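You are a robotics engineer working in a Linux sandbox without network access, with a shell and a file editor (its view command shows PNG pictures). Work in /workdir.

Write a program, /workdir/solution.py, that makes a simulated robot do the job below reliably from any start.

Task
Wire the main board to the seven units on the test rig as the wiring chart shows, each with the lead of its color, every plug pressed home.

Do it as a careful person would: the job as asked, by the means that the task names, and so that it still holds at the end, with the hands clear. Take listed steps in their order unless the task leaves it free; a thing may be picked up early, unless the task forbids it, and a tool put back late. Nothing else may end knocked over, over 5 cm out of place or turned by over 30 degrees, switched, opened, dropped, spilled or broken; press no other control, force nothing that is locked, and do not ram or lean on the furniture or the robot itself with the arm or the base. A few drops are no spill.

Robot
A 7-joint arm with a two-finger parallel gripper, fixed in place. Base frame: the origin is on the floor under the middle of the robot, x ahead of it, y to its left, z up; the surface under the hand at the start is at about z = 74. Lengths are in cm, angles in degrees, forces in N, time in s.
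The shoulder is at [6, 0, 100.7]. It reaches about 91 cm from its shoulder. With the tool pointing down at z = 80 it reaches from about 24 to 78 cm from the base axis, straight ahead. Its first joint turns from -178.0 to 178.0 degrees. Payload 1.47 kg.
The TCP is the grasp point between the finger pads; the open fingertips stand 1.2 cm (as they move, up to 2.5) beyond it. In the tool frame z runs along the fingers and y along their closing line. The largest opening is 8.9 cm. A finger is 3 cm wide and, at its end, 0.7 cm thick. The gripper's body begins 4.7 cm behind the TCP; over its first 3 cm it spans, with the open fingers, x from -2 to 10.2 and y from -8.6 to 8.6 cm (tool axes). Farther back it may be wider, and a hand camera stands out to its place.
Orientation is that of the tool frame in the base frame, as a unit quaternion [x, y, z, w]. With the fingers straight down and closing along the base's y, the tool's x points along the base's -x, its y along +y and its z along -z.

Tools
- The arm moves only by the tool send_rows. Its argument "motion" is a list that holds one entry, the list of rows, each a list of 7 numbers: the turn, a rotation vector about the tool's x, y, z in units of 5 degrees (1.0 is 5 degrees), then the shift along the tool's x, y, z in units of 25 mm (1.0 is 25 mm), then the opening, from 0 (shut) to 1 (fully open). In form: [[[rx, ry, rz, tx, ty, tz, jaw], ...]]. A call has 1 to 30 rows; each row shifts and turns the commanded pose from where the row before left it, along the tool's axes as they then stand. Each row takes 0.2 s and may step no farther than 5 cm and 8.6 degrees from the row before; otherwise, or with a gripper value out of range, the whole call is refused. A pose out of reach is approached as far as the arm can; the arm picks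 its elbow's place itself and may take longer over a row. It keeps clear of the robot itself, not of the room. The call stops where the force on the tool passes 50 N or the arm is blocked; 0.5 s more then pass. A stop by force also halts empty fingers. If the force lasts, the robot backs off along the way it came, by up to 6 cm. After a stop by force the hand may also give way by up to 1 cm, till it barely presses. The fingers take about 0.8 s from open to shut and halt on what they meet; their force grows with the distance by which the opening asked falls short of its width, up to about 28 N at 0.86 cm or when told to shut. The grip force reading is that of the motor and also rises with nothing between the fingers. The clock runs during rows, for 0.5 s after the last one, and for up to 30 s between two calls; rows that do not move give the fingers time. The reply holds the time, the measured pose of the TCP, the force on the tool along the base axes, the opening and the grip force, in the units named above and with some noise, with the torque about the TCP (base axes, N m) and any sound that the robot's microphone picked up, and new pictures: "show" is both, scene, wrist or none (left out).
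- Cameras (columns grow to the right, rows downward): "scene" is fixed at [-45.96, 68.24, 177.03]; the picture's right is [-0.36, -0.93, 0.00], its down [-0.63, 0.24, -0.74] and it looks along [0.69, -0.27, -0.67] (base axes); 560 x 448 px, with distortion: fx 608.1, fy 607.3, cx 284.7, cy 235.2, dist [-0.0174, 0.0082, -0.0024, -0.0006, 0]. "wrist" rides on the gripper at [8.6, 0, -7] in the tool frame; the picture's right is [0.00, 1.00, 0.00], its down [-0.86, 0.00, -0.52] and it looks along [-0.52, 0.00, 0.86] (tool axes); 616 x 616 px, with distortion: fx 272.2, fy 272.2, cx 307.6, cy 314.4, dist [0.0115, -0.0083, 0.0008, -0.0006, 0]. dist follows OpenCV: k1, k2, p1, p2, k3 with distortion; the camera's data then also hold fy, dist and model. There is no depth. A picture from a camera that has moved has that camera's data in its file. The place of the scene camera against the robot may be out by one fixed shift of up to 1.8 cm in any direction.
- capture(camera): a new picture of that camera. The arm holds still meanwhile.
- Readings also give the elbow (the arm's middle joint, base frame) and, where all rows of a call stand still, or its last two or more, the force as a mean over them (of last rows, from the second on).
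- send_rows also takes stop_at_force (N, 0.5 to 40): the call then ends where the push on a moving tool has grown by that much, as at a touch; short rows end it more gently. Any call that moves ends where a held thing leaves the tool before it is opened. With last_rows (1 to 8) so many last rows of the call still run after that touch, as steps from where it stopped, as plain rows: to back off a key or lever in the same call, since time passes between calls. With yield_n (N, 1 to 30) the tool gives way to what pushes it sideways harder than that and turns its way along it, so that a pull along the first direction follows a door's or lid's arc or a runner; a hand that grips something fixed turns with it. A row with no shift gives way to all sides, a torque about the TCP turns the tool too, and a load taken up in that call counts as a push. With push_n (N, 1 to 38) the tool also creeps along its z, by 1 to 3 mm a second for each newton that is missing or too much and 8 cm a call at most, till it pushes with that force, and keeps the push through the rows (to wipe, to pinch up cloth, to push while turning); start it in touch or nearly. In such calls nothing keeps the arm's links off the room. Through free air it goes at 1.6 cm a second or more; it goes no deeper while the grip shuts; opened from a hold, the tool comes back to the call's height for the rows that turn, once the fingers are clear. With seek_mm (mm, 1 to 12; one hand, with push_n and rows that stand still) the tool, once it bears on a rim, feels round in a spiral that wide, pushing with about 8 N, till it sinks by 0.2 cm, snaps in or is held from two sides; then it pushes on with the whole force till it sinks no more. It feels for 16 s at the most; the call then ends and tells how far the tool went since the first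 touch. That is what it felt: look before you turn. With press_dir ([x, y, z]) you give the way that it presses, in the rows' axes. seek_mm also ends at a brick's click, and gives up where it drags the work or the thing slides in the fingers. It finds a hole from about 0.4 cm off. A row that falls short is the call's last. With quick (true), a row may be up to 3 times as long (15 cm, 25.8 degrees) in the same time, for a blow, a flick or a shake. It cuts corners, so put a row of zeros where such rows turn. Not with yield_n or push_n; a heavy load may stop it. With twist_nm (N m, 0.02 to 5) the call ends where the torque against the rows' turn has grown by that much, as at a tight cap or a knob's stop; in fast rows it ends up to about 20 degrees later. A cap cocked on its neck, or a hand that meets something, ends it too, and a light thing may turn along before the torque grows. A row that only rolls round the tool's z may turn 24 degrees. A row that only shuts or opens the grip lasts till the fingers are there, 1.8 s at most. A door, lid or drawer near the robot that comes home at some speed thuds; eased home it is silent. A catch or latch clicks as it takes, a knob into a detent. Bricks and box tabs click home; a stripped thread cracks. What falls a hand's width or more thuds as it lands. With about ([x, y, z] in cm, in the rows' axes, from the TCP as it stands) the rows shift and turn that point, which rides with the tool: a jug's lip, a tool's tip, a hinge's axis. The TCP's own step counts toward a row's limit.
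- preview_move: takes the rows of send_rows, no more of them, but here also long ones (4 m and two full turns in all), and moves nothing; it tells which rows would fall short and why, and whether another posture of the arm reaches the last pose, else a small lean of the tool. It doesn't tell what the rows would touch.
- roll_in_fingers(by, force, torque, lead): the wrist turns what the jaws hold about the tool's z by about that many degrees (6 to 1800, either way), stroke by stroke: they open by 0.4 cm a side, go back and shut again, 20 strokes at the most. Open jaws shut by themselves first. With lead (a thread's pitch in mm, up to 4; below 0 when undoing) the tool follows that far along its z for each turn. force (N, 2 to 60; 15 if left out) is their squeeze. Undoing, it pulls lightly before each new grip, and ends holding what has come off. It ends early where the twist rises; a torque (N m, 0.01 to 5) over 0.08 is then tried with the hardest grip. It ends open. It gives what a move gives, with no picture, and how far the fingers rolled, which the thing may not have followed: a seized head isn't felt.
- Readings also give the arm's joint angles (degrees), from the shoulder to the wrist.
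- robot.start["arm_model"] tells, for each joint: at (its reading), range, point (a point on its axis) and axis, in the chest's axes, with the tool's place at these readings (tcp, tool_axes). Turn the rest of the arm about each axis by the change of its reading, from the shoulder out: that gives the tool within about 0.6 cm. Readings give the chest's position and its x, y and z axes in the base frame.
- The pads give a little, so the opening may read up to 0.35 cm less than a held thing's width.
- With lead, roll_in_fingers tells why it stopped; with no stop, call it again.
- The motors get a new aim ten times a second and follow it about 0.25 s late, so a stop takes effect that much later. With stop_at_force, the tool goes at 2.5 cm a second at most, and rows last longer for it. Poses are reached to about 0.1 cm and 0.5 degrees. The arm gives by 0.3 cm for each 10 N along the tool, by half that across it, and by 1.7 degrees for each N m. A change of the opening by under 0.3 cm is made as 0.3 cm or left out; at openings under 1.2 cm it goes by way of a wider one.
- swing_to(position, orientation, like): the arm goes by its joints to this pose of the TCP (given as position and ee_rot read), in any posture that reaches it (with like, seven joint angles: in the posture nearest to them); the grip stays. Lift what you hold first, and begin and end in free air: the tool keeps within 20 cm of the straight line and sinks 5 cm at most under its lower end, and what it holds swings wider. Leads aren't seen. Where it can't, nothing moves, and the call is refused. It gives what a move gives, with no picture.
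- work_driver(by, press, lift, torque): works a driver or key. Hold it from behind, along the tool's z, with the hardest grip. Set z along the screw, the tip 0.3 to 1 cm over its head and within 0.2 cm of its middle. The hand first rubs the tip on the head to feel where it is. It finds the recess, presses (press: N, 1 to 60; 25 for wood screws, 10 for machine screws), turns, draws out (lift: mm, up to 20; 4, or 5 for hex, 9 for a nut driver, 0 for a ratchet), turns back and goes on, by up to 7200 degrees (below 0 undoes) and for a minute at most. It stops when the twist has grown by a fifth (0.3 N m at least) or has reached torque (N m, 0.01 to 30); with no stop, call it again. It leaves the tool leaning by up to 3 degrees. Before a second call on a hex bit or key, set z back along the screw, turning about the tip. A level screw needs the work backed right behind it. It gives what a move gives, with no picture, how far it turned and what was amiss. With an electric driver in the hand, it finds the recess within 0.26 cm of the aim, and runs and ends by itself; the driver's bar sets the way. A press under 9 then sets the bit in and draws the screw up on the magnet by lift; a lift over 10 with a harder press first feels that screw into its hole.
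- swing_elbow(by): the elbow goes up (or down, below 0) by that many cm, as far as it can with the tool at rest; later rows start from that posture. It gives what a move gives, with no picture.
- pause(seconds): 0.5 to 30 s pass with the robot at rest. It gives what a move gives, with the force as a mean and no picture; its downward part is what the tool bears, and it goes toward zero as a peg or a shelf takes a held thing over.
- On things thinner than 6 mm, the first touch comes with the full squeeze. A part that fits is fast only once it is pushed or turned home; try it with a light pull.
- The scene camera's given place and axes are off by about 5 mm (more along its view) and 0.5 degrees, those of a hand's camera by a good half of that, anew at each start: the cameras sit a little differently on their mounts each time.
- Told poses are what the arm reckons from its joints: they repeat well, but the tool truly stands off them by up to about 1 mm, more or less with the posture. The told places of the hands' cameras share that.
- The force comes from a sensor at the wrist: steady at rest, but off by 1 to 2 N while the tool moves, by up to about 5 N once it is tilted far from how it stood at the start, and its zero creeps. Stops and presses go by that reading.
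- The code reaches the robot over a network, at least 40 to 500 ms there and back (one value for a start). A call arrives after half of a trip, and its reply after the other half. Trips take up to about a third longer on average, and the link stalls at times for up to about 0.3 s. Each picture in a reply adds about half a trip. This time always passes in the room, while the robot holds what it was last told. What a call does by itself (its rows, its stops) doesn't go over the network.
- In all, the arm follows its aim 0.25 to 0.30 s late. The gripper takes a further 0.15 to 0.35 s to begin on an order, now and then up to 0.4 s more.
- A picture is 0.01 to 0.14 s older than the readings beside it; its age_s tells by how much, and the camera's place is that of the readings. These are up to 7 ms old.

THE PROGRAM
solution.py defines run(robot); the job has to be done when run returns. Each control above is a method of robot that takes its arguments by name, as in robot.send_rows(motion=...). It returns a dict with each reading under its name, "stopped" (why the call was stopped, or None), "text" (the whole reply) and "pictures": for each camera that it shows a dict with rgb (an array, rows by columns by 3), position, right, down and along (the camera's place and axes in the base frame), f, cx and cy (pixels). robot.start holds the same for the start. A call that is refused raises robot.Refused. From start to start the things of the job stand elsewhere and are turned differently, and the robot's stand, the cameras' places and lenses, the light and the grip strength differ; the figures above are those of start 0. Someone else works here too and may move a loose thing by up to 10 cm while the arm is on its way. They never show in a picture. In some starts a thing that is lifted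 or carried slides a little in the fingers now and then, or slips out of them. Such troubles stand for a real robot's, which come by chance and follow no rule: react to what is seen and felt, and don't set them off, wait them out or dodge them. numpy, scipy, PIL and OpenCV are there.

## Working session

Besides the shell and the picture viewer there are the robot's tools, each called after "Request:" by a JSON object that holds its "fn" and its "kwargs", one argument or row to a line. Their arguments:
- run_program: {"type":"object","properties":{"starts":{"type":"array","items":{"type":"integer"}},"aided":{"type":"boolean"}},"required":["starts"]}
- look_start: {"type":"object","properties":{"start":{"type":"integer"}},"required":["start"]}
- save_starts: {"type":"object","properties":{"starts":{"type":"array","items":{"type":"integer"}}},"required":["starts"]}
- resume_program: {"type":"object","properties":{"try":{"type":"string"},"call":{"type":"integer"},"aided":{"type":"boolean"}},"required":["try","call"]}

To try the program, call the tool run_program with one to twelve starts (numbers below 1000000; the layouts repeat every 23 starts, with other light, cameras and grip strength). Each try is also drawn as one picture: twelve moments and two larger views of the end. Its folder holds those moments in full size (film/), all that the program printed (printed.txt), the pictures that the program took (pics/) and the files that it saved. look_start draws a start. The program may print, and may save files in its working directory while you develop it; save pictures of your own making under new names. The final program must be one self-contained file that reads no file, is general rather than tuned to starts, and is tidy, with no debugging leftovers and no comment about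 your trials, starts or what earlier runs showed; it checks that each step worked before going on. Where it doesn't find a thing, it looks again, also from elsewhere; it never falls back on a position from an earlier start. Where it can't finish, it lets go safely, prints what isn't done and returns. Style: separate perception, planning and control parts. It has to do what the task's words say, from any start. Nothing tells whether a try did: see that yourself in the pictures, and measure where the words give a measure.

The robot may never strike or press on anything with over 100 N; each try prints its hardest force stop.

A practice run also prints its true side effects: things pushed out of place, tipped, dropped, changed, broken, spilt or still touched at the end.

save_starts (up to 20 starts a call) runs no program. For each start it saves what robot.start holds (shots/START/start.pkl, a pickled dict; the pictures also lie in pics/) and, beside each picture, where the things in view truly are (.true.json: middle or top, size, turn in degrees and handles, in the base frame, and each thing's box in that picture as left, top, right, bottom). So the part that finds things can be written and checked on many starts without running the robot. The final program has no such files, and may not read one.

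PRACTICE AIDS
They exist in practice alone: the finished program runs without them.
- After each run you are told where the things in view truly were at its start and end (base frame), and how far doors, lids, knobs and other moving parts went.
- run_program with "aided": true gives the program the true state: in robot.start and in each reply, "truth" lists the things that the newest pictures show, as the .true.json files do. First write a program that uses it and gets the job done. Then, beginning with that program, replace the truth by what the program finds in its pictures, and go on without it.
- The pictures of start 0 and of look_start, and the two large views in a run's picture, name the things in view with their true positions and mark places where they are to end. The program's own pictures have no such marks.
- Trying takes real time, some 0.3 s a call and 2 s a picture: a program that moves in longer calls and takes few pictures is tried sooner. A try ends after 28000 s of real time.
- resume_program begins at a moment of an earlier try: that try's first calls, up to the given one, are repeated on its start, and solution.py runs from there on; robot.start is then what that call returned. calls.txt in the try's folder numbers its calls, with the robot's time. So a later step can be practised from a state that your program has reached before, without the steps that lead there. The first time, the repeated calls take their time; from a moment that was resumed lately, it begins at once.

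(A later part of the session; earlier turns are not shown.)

```bash
cd /workdir && cat src/b3_chart.py src/b4_plug.py
```

```text
# ---------------------------------------------------------------- perception: the wiring chart

# The chart's frame: origin in the middle of its lower edge, x to the right, y up its face.
CHART_ROWS = 24.4 - 3.64 * np.arange(COUNT)


def standardised(image):
    image = image.astype(np.float32) - image.mean()
    return image / (np.linalg.norm(image) + 1e-6)


def chart_pattern(xs, ys):
    """How white the chart is where, leaving aside what its rows say."""
    x, y = np.meshgrid(xs, ys)
    rise = (y[..., None] - CHART_ROWS)
    pattern = np.where((abs(x) < 21) & (y > 0) & (y < 30), 1.0, 0.3)
    for left, right, middle, half, shade in ((-19.7, -14.1, 0, 1.5, 0.25), (-14.1, 5, -0.75, 0.5, 0.3),
                                             (-9, 0, 0.7, 0.6, 0.7), (8, 16.5, 0, 0.9, 0.6)):
        pattern[(x > left) & (x < right) & (abs(rise - middle).min(axis=2) < half)] = shade
    pattern[(abs(x + 0.9) < 18.3) & (abs(y - 28.2) < 1.2)] = 0.55
    return cv2.GaussianBlur(pattern.astype(np.float32), (0, 0), 1.0)


def locate_chart(view, rig):
    """The chart's frame behind the rig, and how well it matches."""
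    def frame(x):
        return rig @ Pose(np.r_[x[:2], 0], turn(UP, x[2]) @ turn([1, 0, 0], 60))

    pitch, reach = 0.33, 18.0
    xs, ys = np.arange(-23, 23, pitch), np.arange(-1, 32, pitch)
    pattern = chart_pattern(xs, ys)
    whiteness = cv2.GaussianBlur(view.rgb.min(axis=2).astype(np.float32), (0, 0), 2.0)
    found = []
    for depth, yaw in itertools.product(np.arange(14, 36, 1.0), np.arange(-24, 25, 3.0)):
        flat = view.sample(whiteness, grid(frame([0, depth, yaw]), np.arange(xs[0] - reach, xs[-1] + reach, pitch), ys))
        place, score = peak(cv2.matchTemplate(flat, pattern, cv2.TM_CCOEFF_NORMED))
        found.append((score, np.r_[([0, depth, 0] + (place[0] * pitch - reach) * level(yaw))[:2], yaw]))

    def misses(x):
        return (standardised(view.sample(whiteness, grid(frame(x), xs, ys))) - standardised(pattern)).ravel()

    def slopes(x):
        return np.column_stack([misses(x + step) - misses(x - step) for step in 0.1 * np.eye(3)]) / 0.2

    best = least_squares(misses, max(found, key=lambda item: item[0])[1], slopes, max_nfev=30)
    return frame(best.x), 1 - best.cost


def word(view, frame, half_width, half_height):
    """The word printed round the frame's origin, cut to its ink and brought to one size."""
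    patch = view.sample(grey(view), grid(frame, np.linspace(-half_width, half_width, 240),
                                         np.linspace(half_height, -half_height, 56)))
    ink = 1 - patch / (cv2.dilate(patch, np.ones((56, 25), np.uint8)) + 1)
    ink /= np.percentile(ink, 97) + 1e-3
    cols = np.flatnonzero(ink[18:38].max(axis=0) > 0.6)
    inked = ink[:, 60:180].mean(axis=1) > 0.2
    rows = np.flatnonzero(inked & (np.cumsum(~inked) == np.cumsum(~inked)[28]))
    if len(cols) < 20 or len(rows) < 8:
        return np.zeros((16, 96), np.float32)
    cut = cv2.resize(ink[rows[0]:rows[-1] + 1, cols[0]:cols[-1] + 1], (96, 16), interpolation=cv2.INTER_AREA)
    return standardised(cv2.GaussianBlur(cut, (0, 0), 1.2))


def read_chart(chart_view, chart, rig_view, rig):
    """For each board socket its lead's colour and its unit's place in the row, and how sure that is."""
    names = list(HUES) + ["white"]
    shares = np.zeros((COUNT, len(names)))
    for row, y in enumerate(CHART_ROWS):
        bar = chart_view.sample(chart_view.rgb.astype(np.float32) / 255,
                                grid(chart, np.linspace(-12, 3, 40), y - 0.75 + np.linspace(-0.15, 0.15, 3)))
        hsv = cv2.cvtColor(bar, cv2.COLOR_RGB2HSV)
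        shares[row] = [hue_mask(hsv, low - 4, high + 4, 0.35).mean() for low, high, *_ in HUES.values()] + \
                      [(hsv[..., 1] < 0.25).mean()]
    charted = [word(chart_view, chart @ Pose(np.array([12.2, y, 0]), np.eye(3)), 6.7, 1.2) for y in CHART_ROWS]
    labels = [word(rig_view, rig @ Pose(place - [0, 2.35, 0], np.eye(3)), 2.92, 0.68) for place in SOCKETS[COUNT:]]
    alike = np.array([[(first * second).sum() for second in labels] for first in charted])
    rows, colours = linear_sum_assignment(-shares)
    units = linear_sum_assignment(-alike)[1]
    rivals = np.where(np.eye(COUNT, dtype=bool)[units], -1, alike).max(axis=1)
    return ([(names[colour], int(place)) for colour, place in zip(colours, units)],
            min(shares[rows, colours].min() / 2, np.sort(alike[rows, units] - rivals)[1]))


# ---------------------------------------------------------------- perception: plugs and leads

# A plug's frame: origin in the middle of its body, z toward its pin, y across its wider faces.
ROUND_BODY, FLAT_BODY = np.array([0.7, 0.7, 1.2]), np.array([0.6, 0.9, 1.2])
PIN_LENGTH, BOOT_LENGTH = 0.9, 0.9
# The motions that a fit may use, as shifts along and turns about the plug's own axes.
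ANY_WAY, SLIDING = np.eye(6), np.eye(6)[1:4]
IN_SOCKET = np.array([[0, 0, 1, 0, 0, 0], [0, 1.5, 0, 1, 0, 0], [-1.5, 0, 0, 0, 1, 0], [0, 0, 0, 0, 0, 1]])

Lead = namedtuple("Lead", "colour body board unit")


def ramp(values, zero, one):
    return np.clip((values - zero) / (one - zero), 0, 1)


def likeness(view, colour):
    """How much each pixel looks like a lead's plastic, from 0 to 1."""
    hue, saturation, value = np.moveaxis(view.hsv, 2, 0)
    if colour != "white":
        low, high, least, drift, fade = HUES[colour]
        return (ramp(abs(wrap(hue - (low + high) / 2 - drift * ramp(value, 0.6, 1.0))) - (high - low) / 2, 3, -3)
                * ramp(saturation - least + fade * ramp(value, 0.3, 0.75), -0.1, 0.1) * ramp(value, 0.04, 0.08))
    bench = hue_mask(view.hsv, 185, 220, 0.1).astype(np.float32) + 1e-6
    around = cv2.blur(np.dstack([saturation * bench, value * bench, bench]), (61, 61))
    tint, shine = around[..., 0] / around[..., 2], around[..., 1] / around[..., 2]
    bluish = abs(wrap(hue - 205)) < 70
    return (ramp(saturation / np.where(bluish, np.clip(tint, 0.12, 0.4), 0.4), 0.65, 0.35)
            * ramp(value / (shine + 1e-3), 0.3, 0.5)).astype(np.float32)


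def darkness(view):
    """How much each pixel looks like a plug's black boot, from 0 to 1."""
    value = view.hsv[..., 2]
    around = cv2.morphologyEx(value, cv2.MORPH_CLOSE, np.ones((31, 31), np.uint8))
    return ramp(value / np.clip(around, 0.1, 0.6), 0.55, 0.2)


def coverage(rgb, alike, pitch):
    """The share of each pixel that a plug covers, from the mix of its colour with the bench's."""
    inner = cv2.erode(np.uint8(alike > 0.8), disc(round(0.2 / pitch))) > 0
    if min(inner.sum(), (alike < 0.2).sum()) < 3:
        return alike
    colours = [np.median(rgb[inner], axis=0), np.median(rgb[alike < 0.2], axis=0)]
    own, bench = np.moveaxis(np.maximum(rgb @ np.linalg.pinv(colours), 0), 2, 0)
    share = np.maximum(own / (own + bench + 0.03), own / np.maximum(cv2.dilate(own, disc(round(0.2 / pitch))), 0.4))
    return ramp(share, 0.25, 0.75) * cv2.dilate(alike, disc(round(0.45 / pitch)))


def ray_gap(origins, rays, half):
    """By how much each ray passes outside a box round the origin; below 0 where it goes through."""
    a, b = [1, 2, 0], [2, 0, 1]
    first, second = rays[a], rays[b]
    gaps = abs(origins[a] * second - origins[b] * first) - half[a, None] * abs(second) - half[b, None] * abs(first)
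    return (gaps / np.sqrt(first ** 2 + second ** 2 + 1e-9)).max(axis=0)


class Outline:
    """The pictures round one place, against which a plug's pose is scored and fitted."""

    def __init__(self, views, lead, centre, pitch):
        self.lead, self.pitch = lead, pitch
        steps = np.arange(-2.9, 2.91, pitch)
        parts = []
        for view in views:
            points = grid(Pose(centre, axes(centre - view.camera.p, view.camera.R[:, 0])), steps, steps)
            blur = 0.5 * pitch * view.scale(centre)
            layers, rgb = (view.sample(cv2.GaussianBlur(image, (0, 0), blur), points)
                           for image in (view.layers(lead.colour), np.float32(view.rgb) / 255))
            if pitch < 0.1 and lead.colour != "white":
                layers[..., 0] += layers[..., 3] * (coverage(rgb, layers[..., 0].copy(), pitch) - layers[..., 0])
            rays = unit(points.reshape(-1, 3) - view.camera.p)
            soft = np.hypot(0.7 * pitch, 0.8 / view.scale(centre))
            parts.append(np.column_stack([layers.reshape(-1, 4), rays, np.tile(np.r_[view.camera.p, soft], (len(rays), 1))]))
        table = np.vstack(parts)
        table = table[table[:, 2] > 0.99].T.astype(np.float32)
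        self.colour, self.dark, _, self.plain = table[:4]
        self.rays, self.origins, self.soft = table[4:7], table[7:10], table[10]

    def draw(self, pose):
        """Where a plug in this pose shows its colour, its boot and its pin, and each ray's gap to its body."""
        R, body = pose.R.T.astype(np.float32), self.lead.body
        origins, rays = R @ (self.origins - pose.p[:, None].astype(np.float32)), R @ self.rays

        def cover(along, half, rounding):
            gap = ray_gap(origins - np.float32([[0], [0], [along]]), rays, np.float32(half) - rounding) - rounding
            return 0.5 - 0.5 * np.tanh(gap / (1.2 * self.soft)), gap

        shell, gap = cover(0, body, 0.25)
        boot = cover(-body[2] - BOOT_LENGTH / 2, [0.33, 0.33, BOOT_LENGTH / 2], 0.25)[0]
        pin = cover(body[2] + PIN_LENGTH / 2, [*np.where(body[:2] > 0.8, 0.6, 0.2), PIN_LENGTH / 2], 0.12)[0]
        cord = cover(-body[2] - BOOT_LENGTH - 0.5, [0.2, 0.2, 0.6], 0.15)[0]
        boot = boot * (1 - np.where(origins[2] > -body[2], shell, cord * (origins[2] < -body[2] - BOOT_LENGTH)))
        pin = pin * (1 - shell * (origins[2] < body[2]))
        return np.maximum(shell * (1 - pin), cord) * (1 - boot), boot, pin, gap

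    def misses(self, pose):
        """Colour missing inside the body, colour beyond it before the bare bench, and light on the boot."""
        shell, boot, pin, _ = self.draw(pose)
        excused = np.maximum(1 - self.plain, pin) if self.lead.colour == "white" else 0.7 * (1 - self.plain)
        colour = (shell - self.colour) * np.where(shell < self.colour, 1 - excused, 1)
        return self.pitch * np.r_[colour, 0.7 * np.maximum(boot - self.dark, 0)]

    def cost(self, pose):
        return float((self.misses(pose) ** 2).sum())

    def fit(self, pose, freedom, rounds, height=None):
        """The best pose near this one; with `height`, its lowest point stays that far over the bench."""
        def nudged(step):
            moved = pose @ Pose(step[:3], from_rotvec(step[3:]))
            return moved if height is None else moved.moved(UP * (height - hover(self.lead, moved)))

        for _ in range(rounds):
            misses = self.misses(nudged(np.zeros(6)))
            slopes = np.array([self.misses(nudged(0.02 * step)) - misses for step in freedom]) / 0.02
            pose = nudged(-np.linalg.solve(slopes @ slopes.T + 0.02 * np.eye(len(freedom)), slopes @ misses) @ freedom)
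        return pose

    def quality(self, pose):
        """Near 1 where the colour fills the outline and ends at it, and the boot is dark."""
        shell, boot, _, gap = self.draw(pose)
        inside, ring = (shell > 0.8) & (gap < 0), ((gap > 0.15) & (gap < 0.5)) * (0.1 + self.plain)
        if inside.sum() * self.pitch ** 2 < 1.0:
            return 0.0
        pale = ((boot > 0.6) * (1 - self.dark)).sum() / ((boot > 0.6).sum() + 0.1 / self.pitch ** 2)
        return float(self.colour[inside].mean() - (self.colour * ring).sum() / (ring.sum() + 1e-3) - 0.3 * pale)


def hover(lead, plug):
    """How high a plug's lowest point is over the bench."""
    slopes = abs(plug.R[2])
    body, tip = slopes @ lead.body, -plug.R[2, 2] * (lead.body[2] + PIN_LENGTH) + 0.15
    return plug.p[2] - max(body, tip) - BENCH_Z


def plug_axes(yaw, pitch=0.0, roll=0.0):
    """A plug that points along a heading, dipped by `pitch`; without roll its x is up."""
    return axes(level(yaw), UP) @ turn([0, 1, 0], -pitch) @ turn(UP, roll)


def fit_lying(view, lead, centre):
    """The pose of a plug that lies flat near a place, and its quality."""
    rough = Outline([view], lead, centre, 0.2)
    guesses = sorted((Pose(centre, plug_axes(yaw)) for yaw in range(0, 360, 20)), key=rough.cost)
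    best = min((rough.fit(guess, SLIDING, 5) for guess in guesses[:2]), key=rough.cost)
    fine = Outline([view], lead, best.p, 0.09)
    pose = fine.fit(best, SLIDING, 5)
    return pose, fine.quality(pose)


def fit_standing(views, lead, centre):
    """The pose of a plug in whatever attitude near a place, and its quality."""
    rough = Outline(views, lead, centre, 0.2)
    guesses = sorted((Pose(centre, plug_axes(*angles))
                      for angles in itertools.product(range(0, 360, 20), (0, 30, 60), (0, 45, 90, 135))), key=rough.cost)
    pose = min((rough.fit(guess, ANY_WAY, 5) for guess in guesses[:10]), key=lambda fit: rough.cost(fit) + max(fit.R[2, 2], 0))
    fine = Outline(views, lead, pose.p, 0.09)
    pose = fine.fit(pose, ANY_WAY, 4)
    height = 0.0 if hover(lead, pose) < 0.35 else None
    pose = min((fine.fit(pose.turned(UP, roll), ANY_WAY, 6, height) for roll in (0, 45, 90, 135)), key=fine.cost)
    if height is not None and abs(pose.R[2, 2]) < 0.1:
        flat = fine.fit(Pose(pose.p, plug_axes(heading(pose.R[:, 2]))), SLIDING, 5, height)
        pose = flat if fine.cost(flat) < fine.cost(pose) + 0.25 * len(views) else pose
    return pose, fine.quality(pose)


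def follow_plug(view, lead, plug, width):
    """A known plug's pose after a small shift over the bench; None if it no longer shows there.

    `width` is the size of its body along the pose's y."""
    lead = lead._replace(body=np.array([lead.body[:2].sum() - width / 2, width / 2, lead.body[2]]))
    pose = plug
    for pitch in (0.25, 0.09):
        outline = Outline([view], lead, pose.p, pitch)
        pose = outline.fit(pose, SLIDING, 5, hover(lead, plug))
    return pose if outline.quality(pose) > 0.45 and np.linalg.norm(pose.p - plug.p) < 1.5 else None


def fit_seated(views, lead, seat):
    """The pose of a plug that should stand in its socket, and its quality."""
    rough, fine = (Outline(views, lead, seat.p, pitch) for pitch in (0.2, 0.1))
    pose = fine.fit(min((rough.fit(seat.turned(UP, roll), IN_SOCKET, 3)
                         for roll in ((0,) if lead.body is FLAT_BODY else (0, 30, 60))), key=rough.cost), IN_SOCKET, 5)
    return pose, fine.quality(pose)


def blobs(view, lead, z):
    """The pixels at which something of the lead's colour and of a plug's size shows, about at height z."""
    mask = view.layers(lead.colour)[..., 0] > 0.5
    depth = cv2.distanceTransform(mask.astype(np.uint8), cv2.DIST_L2, 5)
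    peaks = (depth >= cv2.dilate(depth, disc(5))) & (depth > 1.9)
    if not peaks.any():
        return []
    pixels = np.argwhere(peaks)[:, ::-1]
    scales = view.scale(view.on_level(pixels, z))
    radii = depth[peaks] / scales
    found = []
    for index in np.argsort(-radii):
        pixel, scale = pixels[index], scales[index]
        if 0.42 < radii[index] < 1.7 and all(np.linalg.norm(pixel - other) > 1.8 * scale for other in found):
            near = np.argwhere(depth > 0.6 * radii[index] * scale)[:, ::-1]
            found.append(near[np.linalg.norm(near - pixel, axis=1) < 1.5 * scale].mean(axis=0))
    return found


def crossing(first, first_ray, second, second_ray):
    """The point at which two rays come nearest, and how far apart they are there."""
    depths = np.linalg.lstsq(np.column_stack([first_ray, -second_ray]), second - first, rcond=None)[0]
    a, b = first + depths[0] * first_ray, second + depths[1] * second_ray
    return (a + b) / 2, float(np.linalg.norm(a - b))


def lying_plugs(view, lead, allowed):
    """The lead's plugs that one view shows on the bench, the clearest first."""
    found = []
    for pixel in blobs(view, lead, BENCH_Z + 0.7):
        place = view.on_level([pixel], BENCH_Z + lead.body[0])[0]
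        if allowed(place, view):
            found.append(fit_lying(view, lead, place))
    return distinct(found, 0.6)


def standing_plugs(views, lead, allowed):
    """The lead's plugs in whatever attitude, from two views, the clearest first."""
    rays = [[view.rays([pixel])[0] for pixel in blobs(view, lead, BENCH_Z + 1.2)] for view in views]
    found = []
    for first, second in itertools.product(*rays):
        place, miss = crossing(views[0].camera.p, first, views[1].camera.p, second)
        if miss < 0.8 and -0.3 < place[2] - BENCH_Z < 10 and all(allowed(place, view) for view in views):
            found.append(fit_standing(views, lead, place))
    return distinct([fit for fit in found if allowed(fit[0].p, views[0])], 0.55)


def distinct(found, least):
    kept = []
    for pose, quality in sorted(found, key=lambda item: -item[1]):
        if quality > least and all(np.linalg.norm(pose.p - other.p) > 1.5 for other in kept):
            kept.append(pose)
    return kept[:2]


def foreign(view, others, points):
    """How much each of these points looks like one of the other leads."""
    return np.max([view.sample(view.layers(other.colour), points)[..., 0] for other in others] + [0 * points[..., 0]], axis=0)


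def crowded(view, plug, others):
    """Whether another lead lies where the fingers would come down beside this plug."""
    floor = Pose(np.r_[plug.p[:2], BENCH_Z + 0.3], axes(UP, plug.R[:, 2]))
    return foreign(view, others, grid(floor, np.arange(-1.8, 0.8, 0.1), np.arange(-2.3, 2.31, 0.1))).mean() > 0.025


def buried_length(view, lead, ends, others):
    """For how many cm other leads lie over the cord between these two plugs."""
    pitch = 0.15
    first, last = (end.out([0, 0, -2.2]) * [1, 1, 0] + UP * (BENCH_Z + 0.25) for end in ends)
    points = grid(Pose(first, axes(UP, last - first)), np.arange(0, np.linalg.norm(last - first) + pitch, pitch),
                  np.arange(-60, 61) * pitch)
    own = view.sample(view.layers(lead.colour), points)[..., 0]
    rows = np.arange(len(own))
    bends = 0.05 * (rows[:, None] - rows) ** 2.0
    cost, buried = 0.3 * abs(rows - 60.0), np.zeros(len(rows))
    for shown, covered in zip(own.T, np.maximum(foreign(view, others, points) - own, 0).T):
        origin = np.argmin(cost + bends, axis=1)
        cost, buried = cost[origin] + bends[rows, origin] + 1 - shown, buried[origin] + covered * pitch
    return float(buried[np.argmin(cost + 0.3 * abs(rows - 60.0))])
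```

```bash
cd /workdir && cat src/c_kin.py src/c_plan.py
```

```text
# ---------------------------------------------------------------- planning: the arm

# Spheres that cover wrist, gripper body and camera, in the tool frame: x, y, z, radius.
HAND = np.array([[0, 0, -25, 4.2], [0, 0, -20, 4.0], [0, 0, -15, 4.0], [0, 2.3, -10.5, 3.2], [0, -2.3, -10.5, 3.2],
                 [0, 3.4, -6.3, 2.2], [0, -3.4, -6.3, 2.2], [0, 0, -6.5, 2.2], [9.0, 0, -7.8, 2.2], [6.0, 0, -10.0, 1.2]])
# Spheres that cover one finger; y counts outward from its pad.
FINGER = np.array([[x, 0.35, z, 0.35] for x in (-1.2, -0.4, 0.4, 1.2) for z in (2.15, 1.3, 0.4)] +
                  [[x, y, z, r] for x in (-0.8, 0.8) for y, z, r in ((0.7, -0.8, 0.7), (1.0, -2.2, 0.9), (2.0, -3.8, 1.3))])
FINGER_REACH, FINGER_WIDTH = 2.45, 3.0


class Kinematics:
    """The arm's model; every method works on a batch of postures (degrees)."""

    def __init__(self, start):
        model = start["arm_model"]
        chest = Pose(np.array(start["chest position"], float), np.array(start["chest axes"], float).T)
        self.zero = np.array(model["at"], float)
        self.low, self.high = np.array(model["range"], float).T
        self.points = chest.out(model["point"])
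        self.axes = unit(np.array(model["axis"], float) @ chest.R.T)
        self.cross = np.array([np.cross(np.eye(3), axis) for axis in self.axes])
        self.tool = Pose(chest.out(model["tcp"]),
                         from_rotvec(rotvec(chest.R @ np.array(model["tool_axes"], float).T)))

    def forward(self, q):
        """Tool positions and rotations, and each joint's point and axis."""
        count = len(q)
        angles = np.radians(q - self.zero)[:, :, None, None]
        joints = np.eye(3) + np.sin(angles) * self.cross + (1 - np.cos(angles)) * (self.cross @ self.cross)
        R, shift = np.tile(np.eye(3), (count, 1, 1)), np.zeros((count, 3))
        points, directions = np.empty((count, 7, 3)), np.empty((count, 7, 3))
        for i in range(7):
            points[:, i], directions[:, i] = R @ self.points[i] + shift, R @ self.axes[i]
            R = R @ joints[:, i]
            shift = points[:, i] - R @ self.points[i]
        return R @ self.tool.p + shift, R @ self.tool.R, points, directions

    def inverse(self, pose, q, rounds):
        """Least joint motion from q to the pose, as the arm itself resolves it; also the miss in cm."""
        for remaining in range(rounds, -1, -1):
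            p, R, points, directions = self.forward(q)
            error = np.hstack([(pose.p - p) / 30, rotvec(pose.R @ R.transpose(0, 2, 1))])
            if not remaining:
                return q, 30 * np.linalg.norm(error, axis=1)
            Jt = np.concatenate([np.cross(directions, p[:, None] - points) / 30, directions], axis=2)
            step = (Jt @ np.linalg.solve(Jt.transpose(0, 2, 1) @ Jt + 1e-3 * np.eye(6), error[..., None]))[..., 0]
            step *= np.minimum(1, 0.4 / (np.abs(step).max(axis=1, keepdims=True) + 1e-9))
            q = np.clip(q + np.degrees(step), self.low, self.high)

    def postures(self, pose, near):
        """A spread of distinct postures that reach the pose."""
        bearing = heading(pose.p - self.points[0])
        seeds = [near] + [[wrap(bearing - swivel * side), side * (20 + 0.5 * abs(swivel)), swivel * side, 100,
                           roll, pitch, spin]
                          for swivel in (-60, -30, 0, 30, 60) for side in (1, -1)
                          for roll, pitch in ((0, 70), (80, 70), (-80, 70), (150, 30), (-150, 30))
                          for spin in (-110, 0, 110)]
        q, miss = self.inverse(pose, np.array(seeds, float), 22)
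        kept = []
        for posture in q[miss < 0.05]:
            if all(np.abs(posture - other).max() > 12 for other in kept):
                kept.append(posture)
        return np.array(kept).reshape(-1, 7)

    def spheres(self, q):
        """Centres and radii of spheres that cover elbow, forearm, wrist and hand."""
        p, R, points, a = self.forward(q)
        elbow, wrist = points[:, 3], points[:, 5]
        links = [(elbow, 5.5), (elbow - 6 * a[:, 3], 5.5), (wrist - 25 * a[:, 4], 5.0),
                 (wrist - 25 * a[:, 4] - 6 * a[:, 3], 5.0), (wrist - 17 * a[:, 4], 4.8),
                 (wrist - 9 * a[:, 4] - 3 * a[:, 5], 4.5), (wrist + a[:, 5], 4.0), (wrist - 4.5 * a[:, 5], 4.2)]
        hand = p[:, None] + HAND[:, :3] @ R.transpose(0, 2, 1)
        return (np.concatenate([np.stack([c for c, _ in links], axis=1), hand], axis=1),
                np.r_[[r for _, r in links], HAND[:, 3]])

    def self_clearance(self, centres, radii):
        """The gap between wrist or hand and the arm's own column, stand and upper arm."""
        shoulder, outer, size = self.points[0], centres[:, 6:], radii[6:]
        nearest = shoulder + UP * np.clip(outer[..., 2:] - shoulder[2], -100, 0)
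        column = np.linalg.norm(outer - nearest, axis=2) - size - 9.0
        limb = centres[:, :1] - shoulder
        share = np.clip(((outer - shoulder) * limb).sum(2) / (limb ** 2).sum(2), 0, 1)
        upper = np.linalg.norm(outer - shoulder - share[..., None] * limb, axis=2) - size - 7.5
        hand = np.linalg.norm(centres[:, 11:, None] - centres[:, None, 2:6], axis=3) - radii[11:, None] - radii[2:6]
        return np.minimum(np.minimum(column, upper).min(axis=1), hand.min(axis=(1, 2)) + 1.0)


class Room:
    """What the arm must keep off: the bench top and a set of boxes."""

    def __init__(self, boxes=()):
        self.boxes = dict(boxes)

    def put(self, name, frame, low, high):
        low, high = np.array(low, float), np.array(high, float)
        self.boxes[name] = (Pose(frame.out((low + high) / 2), frame.R), (high - low) / 2)

    def box_gap(self, points):
        gap = np.full(points.shape[:-1], np.inf)
        for frame, half in self.boxes.values():
            beyond = np.abs(frame.into(points)) - half
            gap = np.minimum(gap, np.linalg.norm(np.maximum(beyond, 0), axis=-1) + np.minimum(beyond.max(axis=-1), 0))
        return gap

    def gap(self, points):
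        return np.minimum(points[..., 2] - BENCH_Z, self.box_gap(points))

    def hand_gap(self, tool, opening):
        """The clearance of the hand and its fingers at this pose and opening."""
        finger = FINGER + [0, opening / 2, 0, 0]
        spheres = np.vstack([HAND + [0, 0, 0, 0.2], finger, finger * [1, -1, 1, 1]])
        return float((self.gap(tool.out(spheres[:, :3])) - spheres[:, 3]).min())


class Planner:
    """Chooses postures in which a tool path stays reachable and clear, and ways to get into them."""

    def __init__(self, kinematics, room):
        self.kinematics, self.room = kinematics, room
        self.arches = Room()    # where connected cords stand; only a hand that plugs in may go there
        self.random = np.random.default_rng(0)

    def margin(self, q):
        """The smallest reserve of each posture, in cm or what counts as much; below 0 is unsafe."""
        model = self.kinematics
        centres, radii = model.spheres(q)
        gaps = self.room.gap(centres) - radii
        hand = gaps[:, -len(HAND):].min(axis=1)
        limits = np.minimum(q - model.low, model.high - q).min(axis=1)
        return np.minimum.reduce([gaps[:, :-len(HAND)].min(axis=1) - 2.0, np.where(hand < 0, hand - 2, np.inf),
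                                  model.self_clearance(centres, radii) - 2.0, (limits - 2) / 3, (q[:, 3] - 25) / 4])

    def follow(self, q, start, waypoints):
        """The margins when the tool goes along the waypoints from each of the postures q."""
        worst, q = np.full(len(q), np.inf), q.copy()
        for pose in subdivide(start, waypoints, 4.0, 10.0):
            live = worst >= -2
            if not live.any():
                break
            before = q[live]
            q[live], miss = self.kinematics.inverse(pose, before, 3)
            jump = np.abs(q[live] - before).max(axis=1)
            worst[live] = np.minimum.reduce([worst[live], self.margin(q[live]), np.where(miss > 0.3, -9, np.inf),
                                             (50 - jump) / 5])
        return worst

    def starts(self, now, waypoints, reserve):
        """Postures at the first waypoint from which the rest can be followed, the best first."""
        q = self.kinematics.postures(waypoints[0], now)
        if not len(q):
            return q
        margins = np.minimum(self.margin(q), self.follow(q, waypoints[0], waypoints[1:]))
        elbow = self.kinematics.forward(q)[2][:, 3, 2] - self.kinematics.points[0, 2]
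        worth = np.minimum(margins, 3.0) + np.minimum(elbow, 20) / 12 - np.abs(q - now).max(axis=1) / 100
        return q[[index for index in np.argsort(-worth) if margins[index] >= reserve]]

    def swing_margin(self, starts, goals):
        """The margins of straight joint moves, which must stay high and near the straight line."""
        shares = np.linspace(0, 1, 15)[:, None, None]
        q = (starts + shares * (goals - starts)).reshape(-1, 7)
        tips = self.kinematics.forward(q)[0].reshape(len(shares), -1, 3)
        astray = np.linalg.norm(tips - tips[0] - shares * (tips[-1] - tips[0]), axis=2)
        sunk = np.minimum(tips[0, :, 2], tips[-1, :, 2]) - tips[..., 2]
        centres, radii = self.kinematics.spheres(q)
        low = (np.minimum(self.room.gap(centres) - 4, self.arches.gap(centres) - 1) - radii).min(axis=1)
        margins = np.array([np.minimum(self.margin(q), low).reshape(len(shares), -1),
                            self.room.gap(tips) - 8, 16 - astray, 3.5 - sunk])
        return (margins[:, 1:] - np.minimum(margins[:, :1], 0) * (1.5 - 1.5 * shares[1:, 0])).min(axis=(0, 1))

    def swings(self, now, goal):
        """Postures to swing through in order to reach the goal; empty if no safe way is found."""
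        if self.swing_margin(now[None], goal[None])[0] >= 0:
            return [goal]
        for stops, spread in ((1, 15), (1, 35), (2, 20), (2, 40)):
            shares = np.linspace(0, 1, stops + 2)[:, None, None]
            chains = now + shares * (goal - now) + np.zeros((1, 300, 7))
            chains[1:-1] += self.random.normal(0, spread, (1, 300, 7)) + self.random.normal(0, 8, (stops, 300, 7))
            safe = np.minimum.reduce([self.swing_margin(a, b) for a, b in zip(chains, chains[1:])]) >= 0
            safe &= (chains[1:-1, :, 3] < 145).all(axis=0)
            if safe.any():
                lengths = np.abs(np.diff(chains, axis=0)).max(axis=2).sum(axis=0)
                return list(chains[1:, np.argmin(np.where(safe, lengths, np.inf))])
        return []


# ---------------------------------------------------------------- planning: looks, grips and ways

CAMERA = np.array([8.6, 0.0, -7.0])     # the hand camera's place in the tool frame
CAMERA_DIP = 31.1                       # the angle between its view and the fingers
TRAVEL_HEIGHT = 25.0                    # the tool crosses the bench this high, above the cords' arches
HANG_HEIGHT = 30.0                      # a plug held this high lifts the lead's other plug off the bench
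PIN_TIP = (ROUND_BODY[2] + PIN_LENGTH) * UP

# `plug` is the plug's pose with its x toward the camera, and `hold` the tool's pose in that frame.
Grip = namedtuple("Grip", "plug hold width opening")


def gaze(target, distance, side, tilt, slant=0.0, above=10.0, roll=0.0):
    """The tool pose from which the camera sees the target `above` degrees over the picture's middle.

    The camera is on the hand's `side` (a heading) and stands `tilt` degrees out that way from the target's
    vertical, and `slant` degrees across; `roll` turns the hand about the line of sight."""
    def leaning(degrees):
        return -UP * np.cos(np.radians(degrees)) - level(side) * np.sin(np.radians(degrees))

    R = axes(leaning(tilt + above - CAMERA_DIP), level(side))
    swing = Pose(target, turn(level(side), slant) @ turn(leaning(tilt), roll))
    return swing @ Pose(-distance * leaning(tilt) - R @ CAMERA, R)


def raised(tool):
    return tool.moved(UP * max(BENCH_Z + TRAVEL_HEIGHT - tool.p[2], 0))


def stereo_ways(target, side):
    """Pairs of tool poses that see the target from two directions, the handiest first."""
    for distance, aside in itertools.product((21, 28, 35), (0, 40, -40, 90, -90, 180)):
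        for tilt, slants in itertools.product((-12, 10, -30), ((-22, 22), (-40, 0), (40, 0))):
            yield [gaze(target, distance, side + aside, tilt, slant) for slant in slants]


def hold(depth, lean):
    """The tool in the frame of a plug `depth` thick: it leans back over the cord, fingers behind the front face."""
    R = turn([0, 1, 0], lean - 90)
    corner = np.array([0.22 - depth / 2, 0, ROUND_BODY[2] - 0.25 - FINGER_WIDTH * np.cos(np.radians(lean))])
    return Pose(corner + FINGER_WIDTH / 2 * R[:, 0] - FINGER_REACH * R[:, 2], R)


def grips(lead, plug, leans, room, floor):
    """The grips on a plug for which the hand has room, the best first. The fingers stay `floor` over the bench."""
    found = []
    for quarter, twist, (rank, lean) in itertools.product(range(4), (0, 12, -12, 25, -25), enumerate(leans)):
        depth, width = 2 * np.roll(lead.body[:2], quarter)
        frame = plug.turned(UP, 90 * quarter + twist)
        relative = hold(depth, lean)
        slope = abs(frame.R[2, 1])
        if (frame @ relative).R[2, 2] > -0.25 or slope > 0.6 or frame.R[2, 0] < -0.3:
            continue
        for play, least in itertools.product((1.6, 0.9), (-0.5, 0.0, 0.3)):
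            tips = (frame @ relative).out([[x, y * (width + play + 1.4) / 2, FINGER_REACH] for x in (-1.5, 1.5) for y in (-1, 1)])
            lift = max((BENCH_Z + floor - tips[:, 2].min()) / max(frame.R[2, 0], 0.4), least)
            grip = Grip(frame, relative.moved([lift, 0, 0]), width, width + play)
            if lift < floor + 0.25 and room.hand_gap(frame @ grip.hold, grip.opening) > 0.05:
                found.append((0.3 * rank + abs(twist) / 10 + max(lift, 4 * lift) + 2 * slope + (play < 1), grip))
                break
    return [grip for _, grip in sorted(found, key=lambda item: item[0])]


def squared(grip, tool):
    """The grip as it stands once the fingers have shut at this pose, centring the plug and squaring it up."""
    plug = tool.inverse() @ grip.plug
    along = unit(plug.R[:, 2] * [1, 0, 1])
    plug = Pose(plug.p * [1, 0, 1], axes(along, np.cross([0, 1, 0], along)))
    return grip._replace(plug=tool @ plug, hold=plug.inverse())


def plugging_leans(plug):
    """The leans for a plug that is to be pushed in. A reared plug's cord curves up, and the palm must clear it."""
    dip = -np.degrees(np.arcsin(plug.R[2, 2]))
    best = 68 if dip < 3 else np.clip(48 + dip / 2, 53, 68)
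    return [lean for lean in best + np.array([0, -6, 6, -12, -18, 12]) if 46 < lean < 75]


def overhangs(socket, side, room):
    """Whether the hand, with its camera toward `side`, would lean over the plug in the next socket."""
    neighbour = socket + int(np.sign(level(side)[0]))
    return abs(level(side)[0]) > 0.6 and neighbour // COUNT == socket // COUNT and neighbour in room.boxes


def seats(rig, socket, lead, grip, sides, room, careful):
    """The plug's poses in a socket for which the hand has room, with the camera toward each of `sides`."""
    for side in sides:
        if lead.body is FLAT_BODY and side % 180 != (0 if grip.width > 1.5 else 90):
            continue
        seat = rig @ Pose(SOCKETS[socket] + UP * lead.body[2], plug_axes(side, 90))
        if not (careful and overhangs(socket, side, room)) and all(
                room.hand_gap(seat @ grip.hold, grip.width + play) > 0.05 for play in (0, 0.8)):
            yield seat


def seated_grips(rig, lead, socket, room):
    """The grips on a plug that stands in its socket, from the front if possible."""
    others = Room({name: box for name, box in room.boxes.items() if name != socket})
    for side, lean in itertools.product((-90, -60, -120, 0, 180, 90), (50, 58, 66) if socket < COUNT else (68, 62, 74)):
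        depth, width = 2 * np.roll(lead.body[:2], 1 if side % 180 else 0)
        grip = Grip(None, hold(depth, lean).moved(-0.2 * UP), width, 2.7)
        for seat in seats(rig, socket, lead, grip, [side], others, True):
            yield grip._replace(plug=seat)


def attitude(plug):
    """The heading toward which a plug tips, and how far it dips."""
    yaw = heading(plug.R[:, 1]) + 90
    return yaw, float(np.degrees(np.arctan2(-plug.R[2, 2], plug.R[:, 2] @ level(yaw))))


def sweep(stops):
    """Plug poses through stops given as position, heading and dip, which all change evenly."""
    poses = [Pose(stops[0][0], plug_axes(*stops[0][1:]))]
    for first, second in zip(stops, stops[1:]):
        count = int(np.ceil((abs(second[1] - first[1]) + abs(second[2] - first[2]) + 1) / 35))
        for share in np.arange(1, count + 1) / count:
            place, yaw, dip = (a + share * (b - a) for a, b in zip(first, second))
            poses.append(Pose(place, plug_axes(yaw, dip)))
    return poses


def turns(start, goal):
    """The goal heading as reached from the start by the short and, unless it is far, by the long way round."""
    short = wrap(goal - start)
    return [start + short] + ([start + short - np.sign(short) * 360] if abs(short) > 90 else [])


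def above(place, height):
    return np.r_[place[:2], BENCH_Z + height]


def on_rig(rig, place):
    along, away, _ = rig.into(place)
    return abs(along) < 23 and -7.5 < away < 14.5


def hoist(rig, plug, tail):
    """Stops that lift a plug till its lead hangs free, without dragging its `tail` far, and take it to the front."""
    yaw, dip = attitude(plug)
    over = plug.p + 0.55 * (tail - plug.p)
    along, away, _ = rig.into(over)
    if on_rig(rig, tail):
        height, route = HANG_HEIGHT + 8, [(along, -14)]
    else:
        along = np.sign(along) * max(abs(along), 31)
        height, route = HANG_HEIGHT, [(along, away), (np.sign(along) * 29, -12)] if away > -7 else []
    return ([(plug.p + 5 * UP, yaw, dip), (above(over, height - 5), yaw, 25), (above(over, height), yaw, 25)]
            + [(rig.out([*place, height]), yaw, 25) for place in route])


def laying_ways(rig, first_stops, outward, landing, last_stops):
    """Ways that set a hanging lead's free plug down at `landing` and draw the cord out toward `outward`."""
    yaw, place = first_stops[-1][1], rig.out([*landing, 0]) + 7 * outward * rig.R[:, 0]
    for drawing in turns(yaw, heading(outward * rig.R[:, 0])):
        yield sweep(first_stops + [(above(place, HANG_HEIGHT), drawing, 25), (above(place, HANG_HEIGHT - 7), drawing, 25)]
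                    + last_stops(drawing))


def ways_to_board(rig, lead, grip, first_stops, room, careful):
    """Ways into the board's socket that leave the other plug lying in front of the rig."""
    along = SOCKETS[lead.board, 0]
    outer = int(np.sign(along)) or 1
    either = abs(along) < 8 and (not along or lead.board - outer not in room.boxes)
    for swing, outward in itertools.product((0, 30, 60, 90), (outer, -outer) if either else (outer,)):
        for seat in seats(rig, lead.board, lead, grip, [-90 + outward * (90 - swing)], room, careful):
            def last_stops(drawing):
                yaw = drawing + wrap(attitude(seat)[0] - drawing + outward) - outward
                return [(rig.out([along - 3 * outward, -9, 17]), (drawing + yaw) / 2, 55), (seat.p + 7 * UP, yaw, 90)]

            for way in laying_ways(rig, first_stops, outward, (along - 18 * outward, -16.5), last_stops):
                yield way + [seat]


def lying(rig, lead, grip, place):
    """The middle of the held plug just before it lies on the bench at a place in the rig's frame."""
    return rig.out([*place, lead.body[:2].sum() - grip.width / 2 + 0.15])


def ways_to_bench(rig, lead, grip, first_stops):
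    """Ways that lay the whole lead out along the free strip in front of the rig."""
    for outward in (-1, 1):
        end = lying(rig, lead, grip, (13 * outward, -14))
        yield from laying_ways(rig, first_stops, outward, (-19 * outward, -14),
                               lambda drawing: [(end + 4 * UP, drawing, 0), (end, drawing, 0)])


def ways_aside(rig, lead, grip, anchor):
    """Ways that lay the free plug of a lead that is seated in `anchor` on another part of the strip."""
    yaw, dip = attitude(grip.plug)
    start, base = grip.plug.p, SOCKETS[anchor]
    places = [(base[0] + across, -14 + base[1] / 3) for across in (-15, 15, -7, 7)]
    for end in sorted((lying(rig, lead, grip, place) for place in places if abs(place[0]) < 21),
                      key=lambda end: abs(np.linalg.norm(end - start) - 14)):
        goal = yaw + wrap(heading(end - rig.out(base)) - yaw)
        height = 17 if on_rig(rig, start) else 6
        yield sweep([(above(start, height), yaw, dip), (above(end, height), goal, 15), (end + 2 * UP, goal, 0), (end, goal, 0)])


def ways_across(rig, lead, grip, anchor, socket, room, careful):
    """Ways that take the free plug of a lead that is seated in `anchor` into its other socket."""
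    yaw, dip = attitude(grip.plug)
    toward = np.sign(SOCKETS[socket, 0] - SOCKETS[anchor, 0]) or 1
    sides = [-90 + toward * swing for swing in (0, 30, -30, 60, -60, 90, -90, 180)]
    for seat in seats(rig, socket, lead, grip, sides, room, careful):
        middle = (grip.plug.p + rig.out(SOCKETS[anchor]) + seat.p) / 3
        for goal in turns(yaw, attitude(seat)[0]):
            yield sweep([(grip.plug.p + 4 * UP, yaw, dip),
                         (above(0.6 * grip.plug.p + 0.4 * middle, 14), yaw + 0.15 * (goal - yaw), max(dip, 40)),
                         (above(middle, 19), yaw + 0.7 * (goal - yaw), 80),
                         (above(seat.p, 17), goal, 90)]) + [seat]


def pressing_pose(seat, grip):
    """The tool's pose for the push: the plug tips back a little, which sets the gripped patch right over its pin."""
    return seat.at(PIN_TIP).turned([0, 1, 0], 3).at(-PIN_TIP) @ grip.hold


def pecks():
    """Offsets along the plug's x and y at which its pin is tried on a socket, the likeliest first."""
    spots = [(0.2 * (along + across % 2 / 2), 0.17 * across) for along in range(-3, 4) for across in range(-2, 3)]
    return sorted(spots, key=lambda spot: np.hypot(spot[0], 1.3 * spot[1]))[:23]


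def withdrawal(tool):
    """Back along the fingers from a plug that has been let go, and up."""
    clear = tool.at([0, 0, -5])
    return [clear, raised(clear)]


def tool_path(grip, way):
    """The tool's poses for taking the plug along its way and leaving it at the end."""
    path = [pose @ grip.hold for pose in way]
    return path + withdrawal(path[-1])


def furnish(room, rig):
    """Enters the rig and the wall behind it."""
    room.put("plate", rig, [-22.6, -7.1, 0], [22.6, 14.1, 0.85])
    room.put("board", rig, [-14.1, -6.4, 0], [14.1, 2.5, 2.9])
    room.put("board sockets", rig, [-12.1, -1.3, 0], [12.1, 1.3, 3.8])
    room.put("units", rig, [-22.4, 3.5, 0], [22.4, 13.5, 3.45])
    room.put("motors", rig, [-21.5, 8.9, 0], [21.5, 13.5, 5.0])
    room.put("wall", rig, [-120, 44, 0], [120, 70, 120])


def put_chart(room, chart, doubt):
    room.put("chart", chart, [-21.3 - doubt, 0, -4], [21.3 + doubt, 30.3 + doubt, 0.3 + doubt])
    room.put("chart stand", Pose(chart.p, axes(UP, chart.R[:, 0])), [-21.3, 0, 0], [21.3, 24, 1])
    room.put("chart back", Pose(chart.p, axes(UP, chart.R[:, 0])), [-21.3, 12, 0], [21.3, 24, 22])


def put_arch(room, rig, lead):
    ends = SOCKETS[[lead.board, lead.unit], 0]
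    room.put(lead.colour, rig, [ends.min() - 4, -2, 0], [ends.max() + 4, 13, 16])


def put_plug(room, name, lead, plug):
    room.put(name, plug, -lead.body - BOOT_LENGTH * UP, lead.body + PIN_LENGTH * UP)
```

```bash
cd /workdir && cat src/d_arm.py
```

```text
# ---------------------------------------------------------------- control: the arm


class Setback(Exception):
    """A step did not go as planned; the caller looks again and retries."""


class Arm:
    """Sends moves to the robot and keeps its latest readings."""

    FULL_OPENING = 8.9
    # Pushes in N: a pin that has not begun to sink has missed; a plug is home; no push is harder.
    TRIAL_PUSH, HOME_PUSH, HARDEST_PUSH = 16.0, 20.0, 30.0
    # The turns in degrees by which a plug that sticks is rocked about its pin, one after the other.
    ROCKING = (-4, -4, -4, -4, 8, 6, 5, 5, -8)

    def __init__(self, robot, room):
        self.robot = robot
        self.planner = Planner(Kinematics(robot.start), room)
        self.opening = robot.start["width"]
        self.sounds = ""
        self.note(robot.start)

    def note(self, reply):
        self.pose = Pose(np.array(reply["position"], float), Rotation.from_quat(reply["ee_rot"]).as_matrix())
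        self.q = np.array(reply["joint angles"], float)
        self.width = reply["width"]
        self.sounds += str(reply.get("heard") or "")
        return reply

    def motion(self, steps):
        """The rows for steps that are each given in the tool's frame."""
        jaw = float(np.clip(self.opening / self.FULL_OPENING, 0, 1))
        return [[[*(np.degrees(rotvec(step.R)) / 5).tolist(), *(step.p / 2.5).tolist(), jaw] for step in steps]]

    def steps(self, poses):
        return [first.inverse() @ second for first, second in zip([self.pose] + poses, poses)]

    def send(self, steps, **options):
        """Runs one call; returns its reply. Only a touch that was asked for may end it early."""
        reply = self.note(self.robot.send_rows(motion=self.motion(steps), **options))
        if reply["stopped"] and not options:
            raise Setback(f"the arm was stopped: {reply['stopped']}")
        return reply

    def move(self, waypoints, step=4.5):
        """Goes through the waypoints in straight lines."""
        poses = subdivide(self.pose, waypoints, step, 8.0)
        for first in range(0, len(poses), 30):
            part = poses[first:first + 30]
            reply = self.send(self.steps(part))
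            if apart(self.pose, part[-1]) > (0.3 if "out of reach" in reply["text"] else 2.5):
                raise Setback("the arm fell short of its aim")

    def feel(self, goal, step, force):
        """Goes a short way, slowly, till the tool touches something; tells whether it did."""
        return bool(self.send(self.steps(subdivide(self.pose, [goal], step, 8.0)[:30]), stop_at_force=force)["stopped"])

    def can_follow(self, waypoints, reserve=0.0):
        """Whether the arm gets along the waypoints as it stands, by the planner's and by the robot's own reckoning."""
        return (self.planner.follow(self.q[None], self.pose, waypoints)[0] >= reserve
                and "would fall short" not in self.robot.preview_move(motion=self.motion(self.steps(waypoints[:30])))["text"])

    def nudge(self, shift, rock=0.0):
        """Shifts the commanded pose, which differs from the true one under load, and turns it about the tool's y.

        Returns the force felt then."""
        reply = self.send([Pose(self.pose.R.T @ shift, turn([0, 1, 0], rock))] + [STILL] * 3)
        return np.array(reply.get("mean force", reply["ft_force"]), float)

    def jaws(self, opening):
        self.opening = opening
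        self.send([STILL] * 2)

    def picture(self, camera="wrist"):
        reply = self.robot.capture(camera=camera)
        self.sounds += str(reply.get("heard") or "")
        return reply["pictures"][camera]

    def press(self, tip, aim, toward, started=False):
        """Pushes a held plug's pin (`tip`, in the tool frame) down toward `aim`, step by step, and eases off again.

        Sideways forces are given way to, except along `toward` until the pin is in, since the plug could buckle in
        the fingers that way. A plug that sticks is rocked, and a pin that misses its socket is not pushed hard.
        With `started`, the pin is known to be in. Returns how far it sank after the first touch."""
        start, commanded, force = self.pose.p, np.zeros(3), np.zeros(3)
        rest, heard, touch, sunk, rocks = self.nudge(np.zeros(3)), len(self.sounds), None, 0.0, list(self.ROCKING)
        while commanded[2] > -4 and self.pose.out(tip)[2] > aim[2] - 0.8:
            home = started or "snap" in self.sounds[heard:]
            if force[2] >= (self.HOME_PUSH if home else self.HARDEST_PUSH if sunk > 0.07 else self.TRIAL_PUSH):
                break
            rock = rocks.pop(0) if rocks and force[2] > self.HOME_PUSH else 0.0
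            step = 0.02 * force * [1, 1, 0] - (self.pose.R @ (turn([0, 1, 0], rock) @ tip - tip) if rock else 0.25 * UP)
            if sunk < 0.3 and not home:
                step -= toward * (toward @ (0.02 * force + 0.8 * (self.pose.out(tip) - aim)))
            commanded += step
            force = self.nudge(step, rock) - rest
            if touch is None and force[2] > 2.5:
                touch = self.pose.out(tip)[2]
            sunk = 0.0 if touch is None else touch - self.pose.out(tip)[2]
        self.nudge(self.pose.p - start - commanded)
        return sunk

    def holds_fast(self):
        """Whether the held plug stands a light pull."""
        rest, height, pulled, force = self.nudge(np.zeros(3)), self.pose.p[2], 0.0, 0.0
        while force < 3.5 and pulled < 0.6:
            pulled += 0.12
            force = (rest - self.nudge(0.12 * UP))[2]
        fast = force >= 3.5 and self.pose.p[2] < height + 0.15
        self.nudge(-pulled * UP)
        return fast

    def rise(self):
        if raised(self.pose).p[2] > self.pose.p[2] + 1:
            self.move([raised(self.pose)])

    def swing(self, posture):
        position, R = self.planner.kinematics.forward(posture[None])[:2]
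        reply = self.note(self.robot.swing_to(position=position[0].tolist(), like=posture.tolist(),
                                              orientation=Rotation.from_matrix(R[0]).as_quat().tolist()))
        if reply["stopped"]:
            raise Setback(f"the arm was stopped: {reply['stopped']}")

    def reach(self, way, reserve=0.5):
        """Brings the tool to a way's first pose, in a posture that suits the rest; tells whether there is one."""
        turning, onward = angle_between(way[0].R, self.pose.R), way[1:] + [raised(way[-1])]
        near = np.linalg.norm(way[0].p - self.pose.p) < 16 and turning < 70
        lead_in = [way[0]] if near else [raised(self.pose), raised(way[0]), way[0]]
        if turning < 110 and self.can_follow(lead_in + onward, 2.0):
            self.move(lead_in)
            return True
        for posture in self.planner.starts(self.q, [raised(way[0]), way[0]] + onward, reserve)[:4]:
            self.rise()
            try:
                stops = self.planner.swings(self.q, posture)
                for stop in stops:
                    self.swing(stop)
            except self.robot.Refused:
                continue
            if stops and self.can_follow([way[0]] + onward):
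                self.move([way[0]])
                return True
        return False

    def reach_any(self, ways):
        """Goes to the start of the first of these ways that is clear and that the arm can follow, and returns it."""
        for way in ways:
            if min(room.hand_gap(pose, 3.0) for pose in way for room in (self.planner.room, self.planner.arches)) > 2:
                if self.reach(way):
                    return way
        raise Setback("the arm finds no pose from which to look")
```

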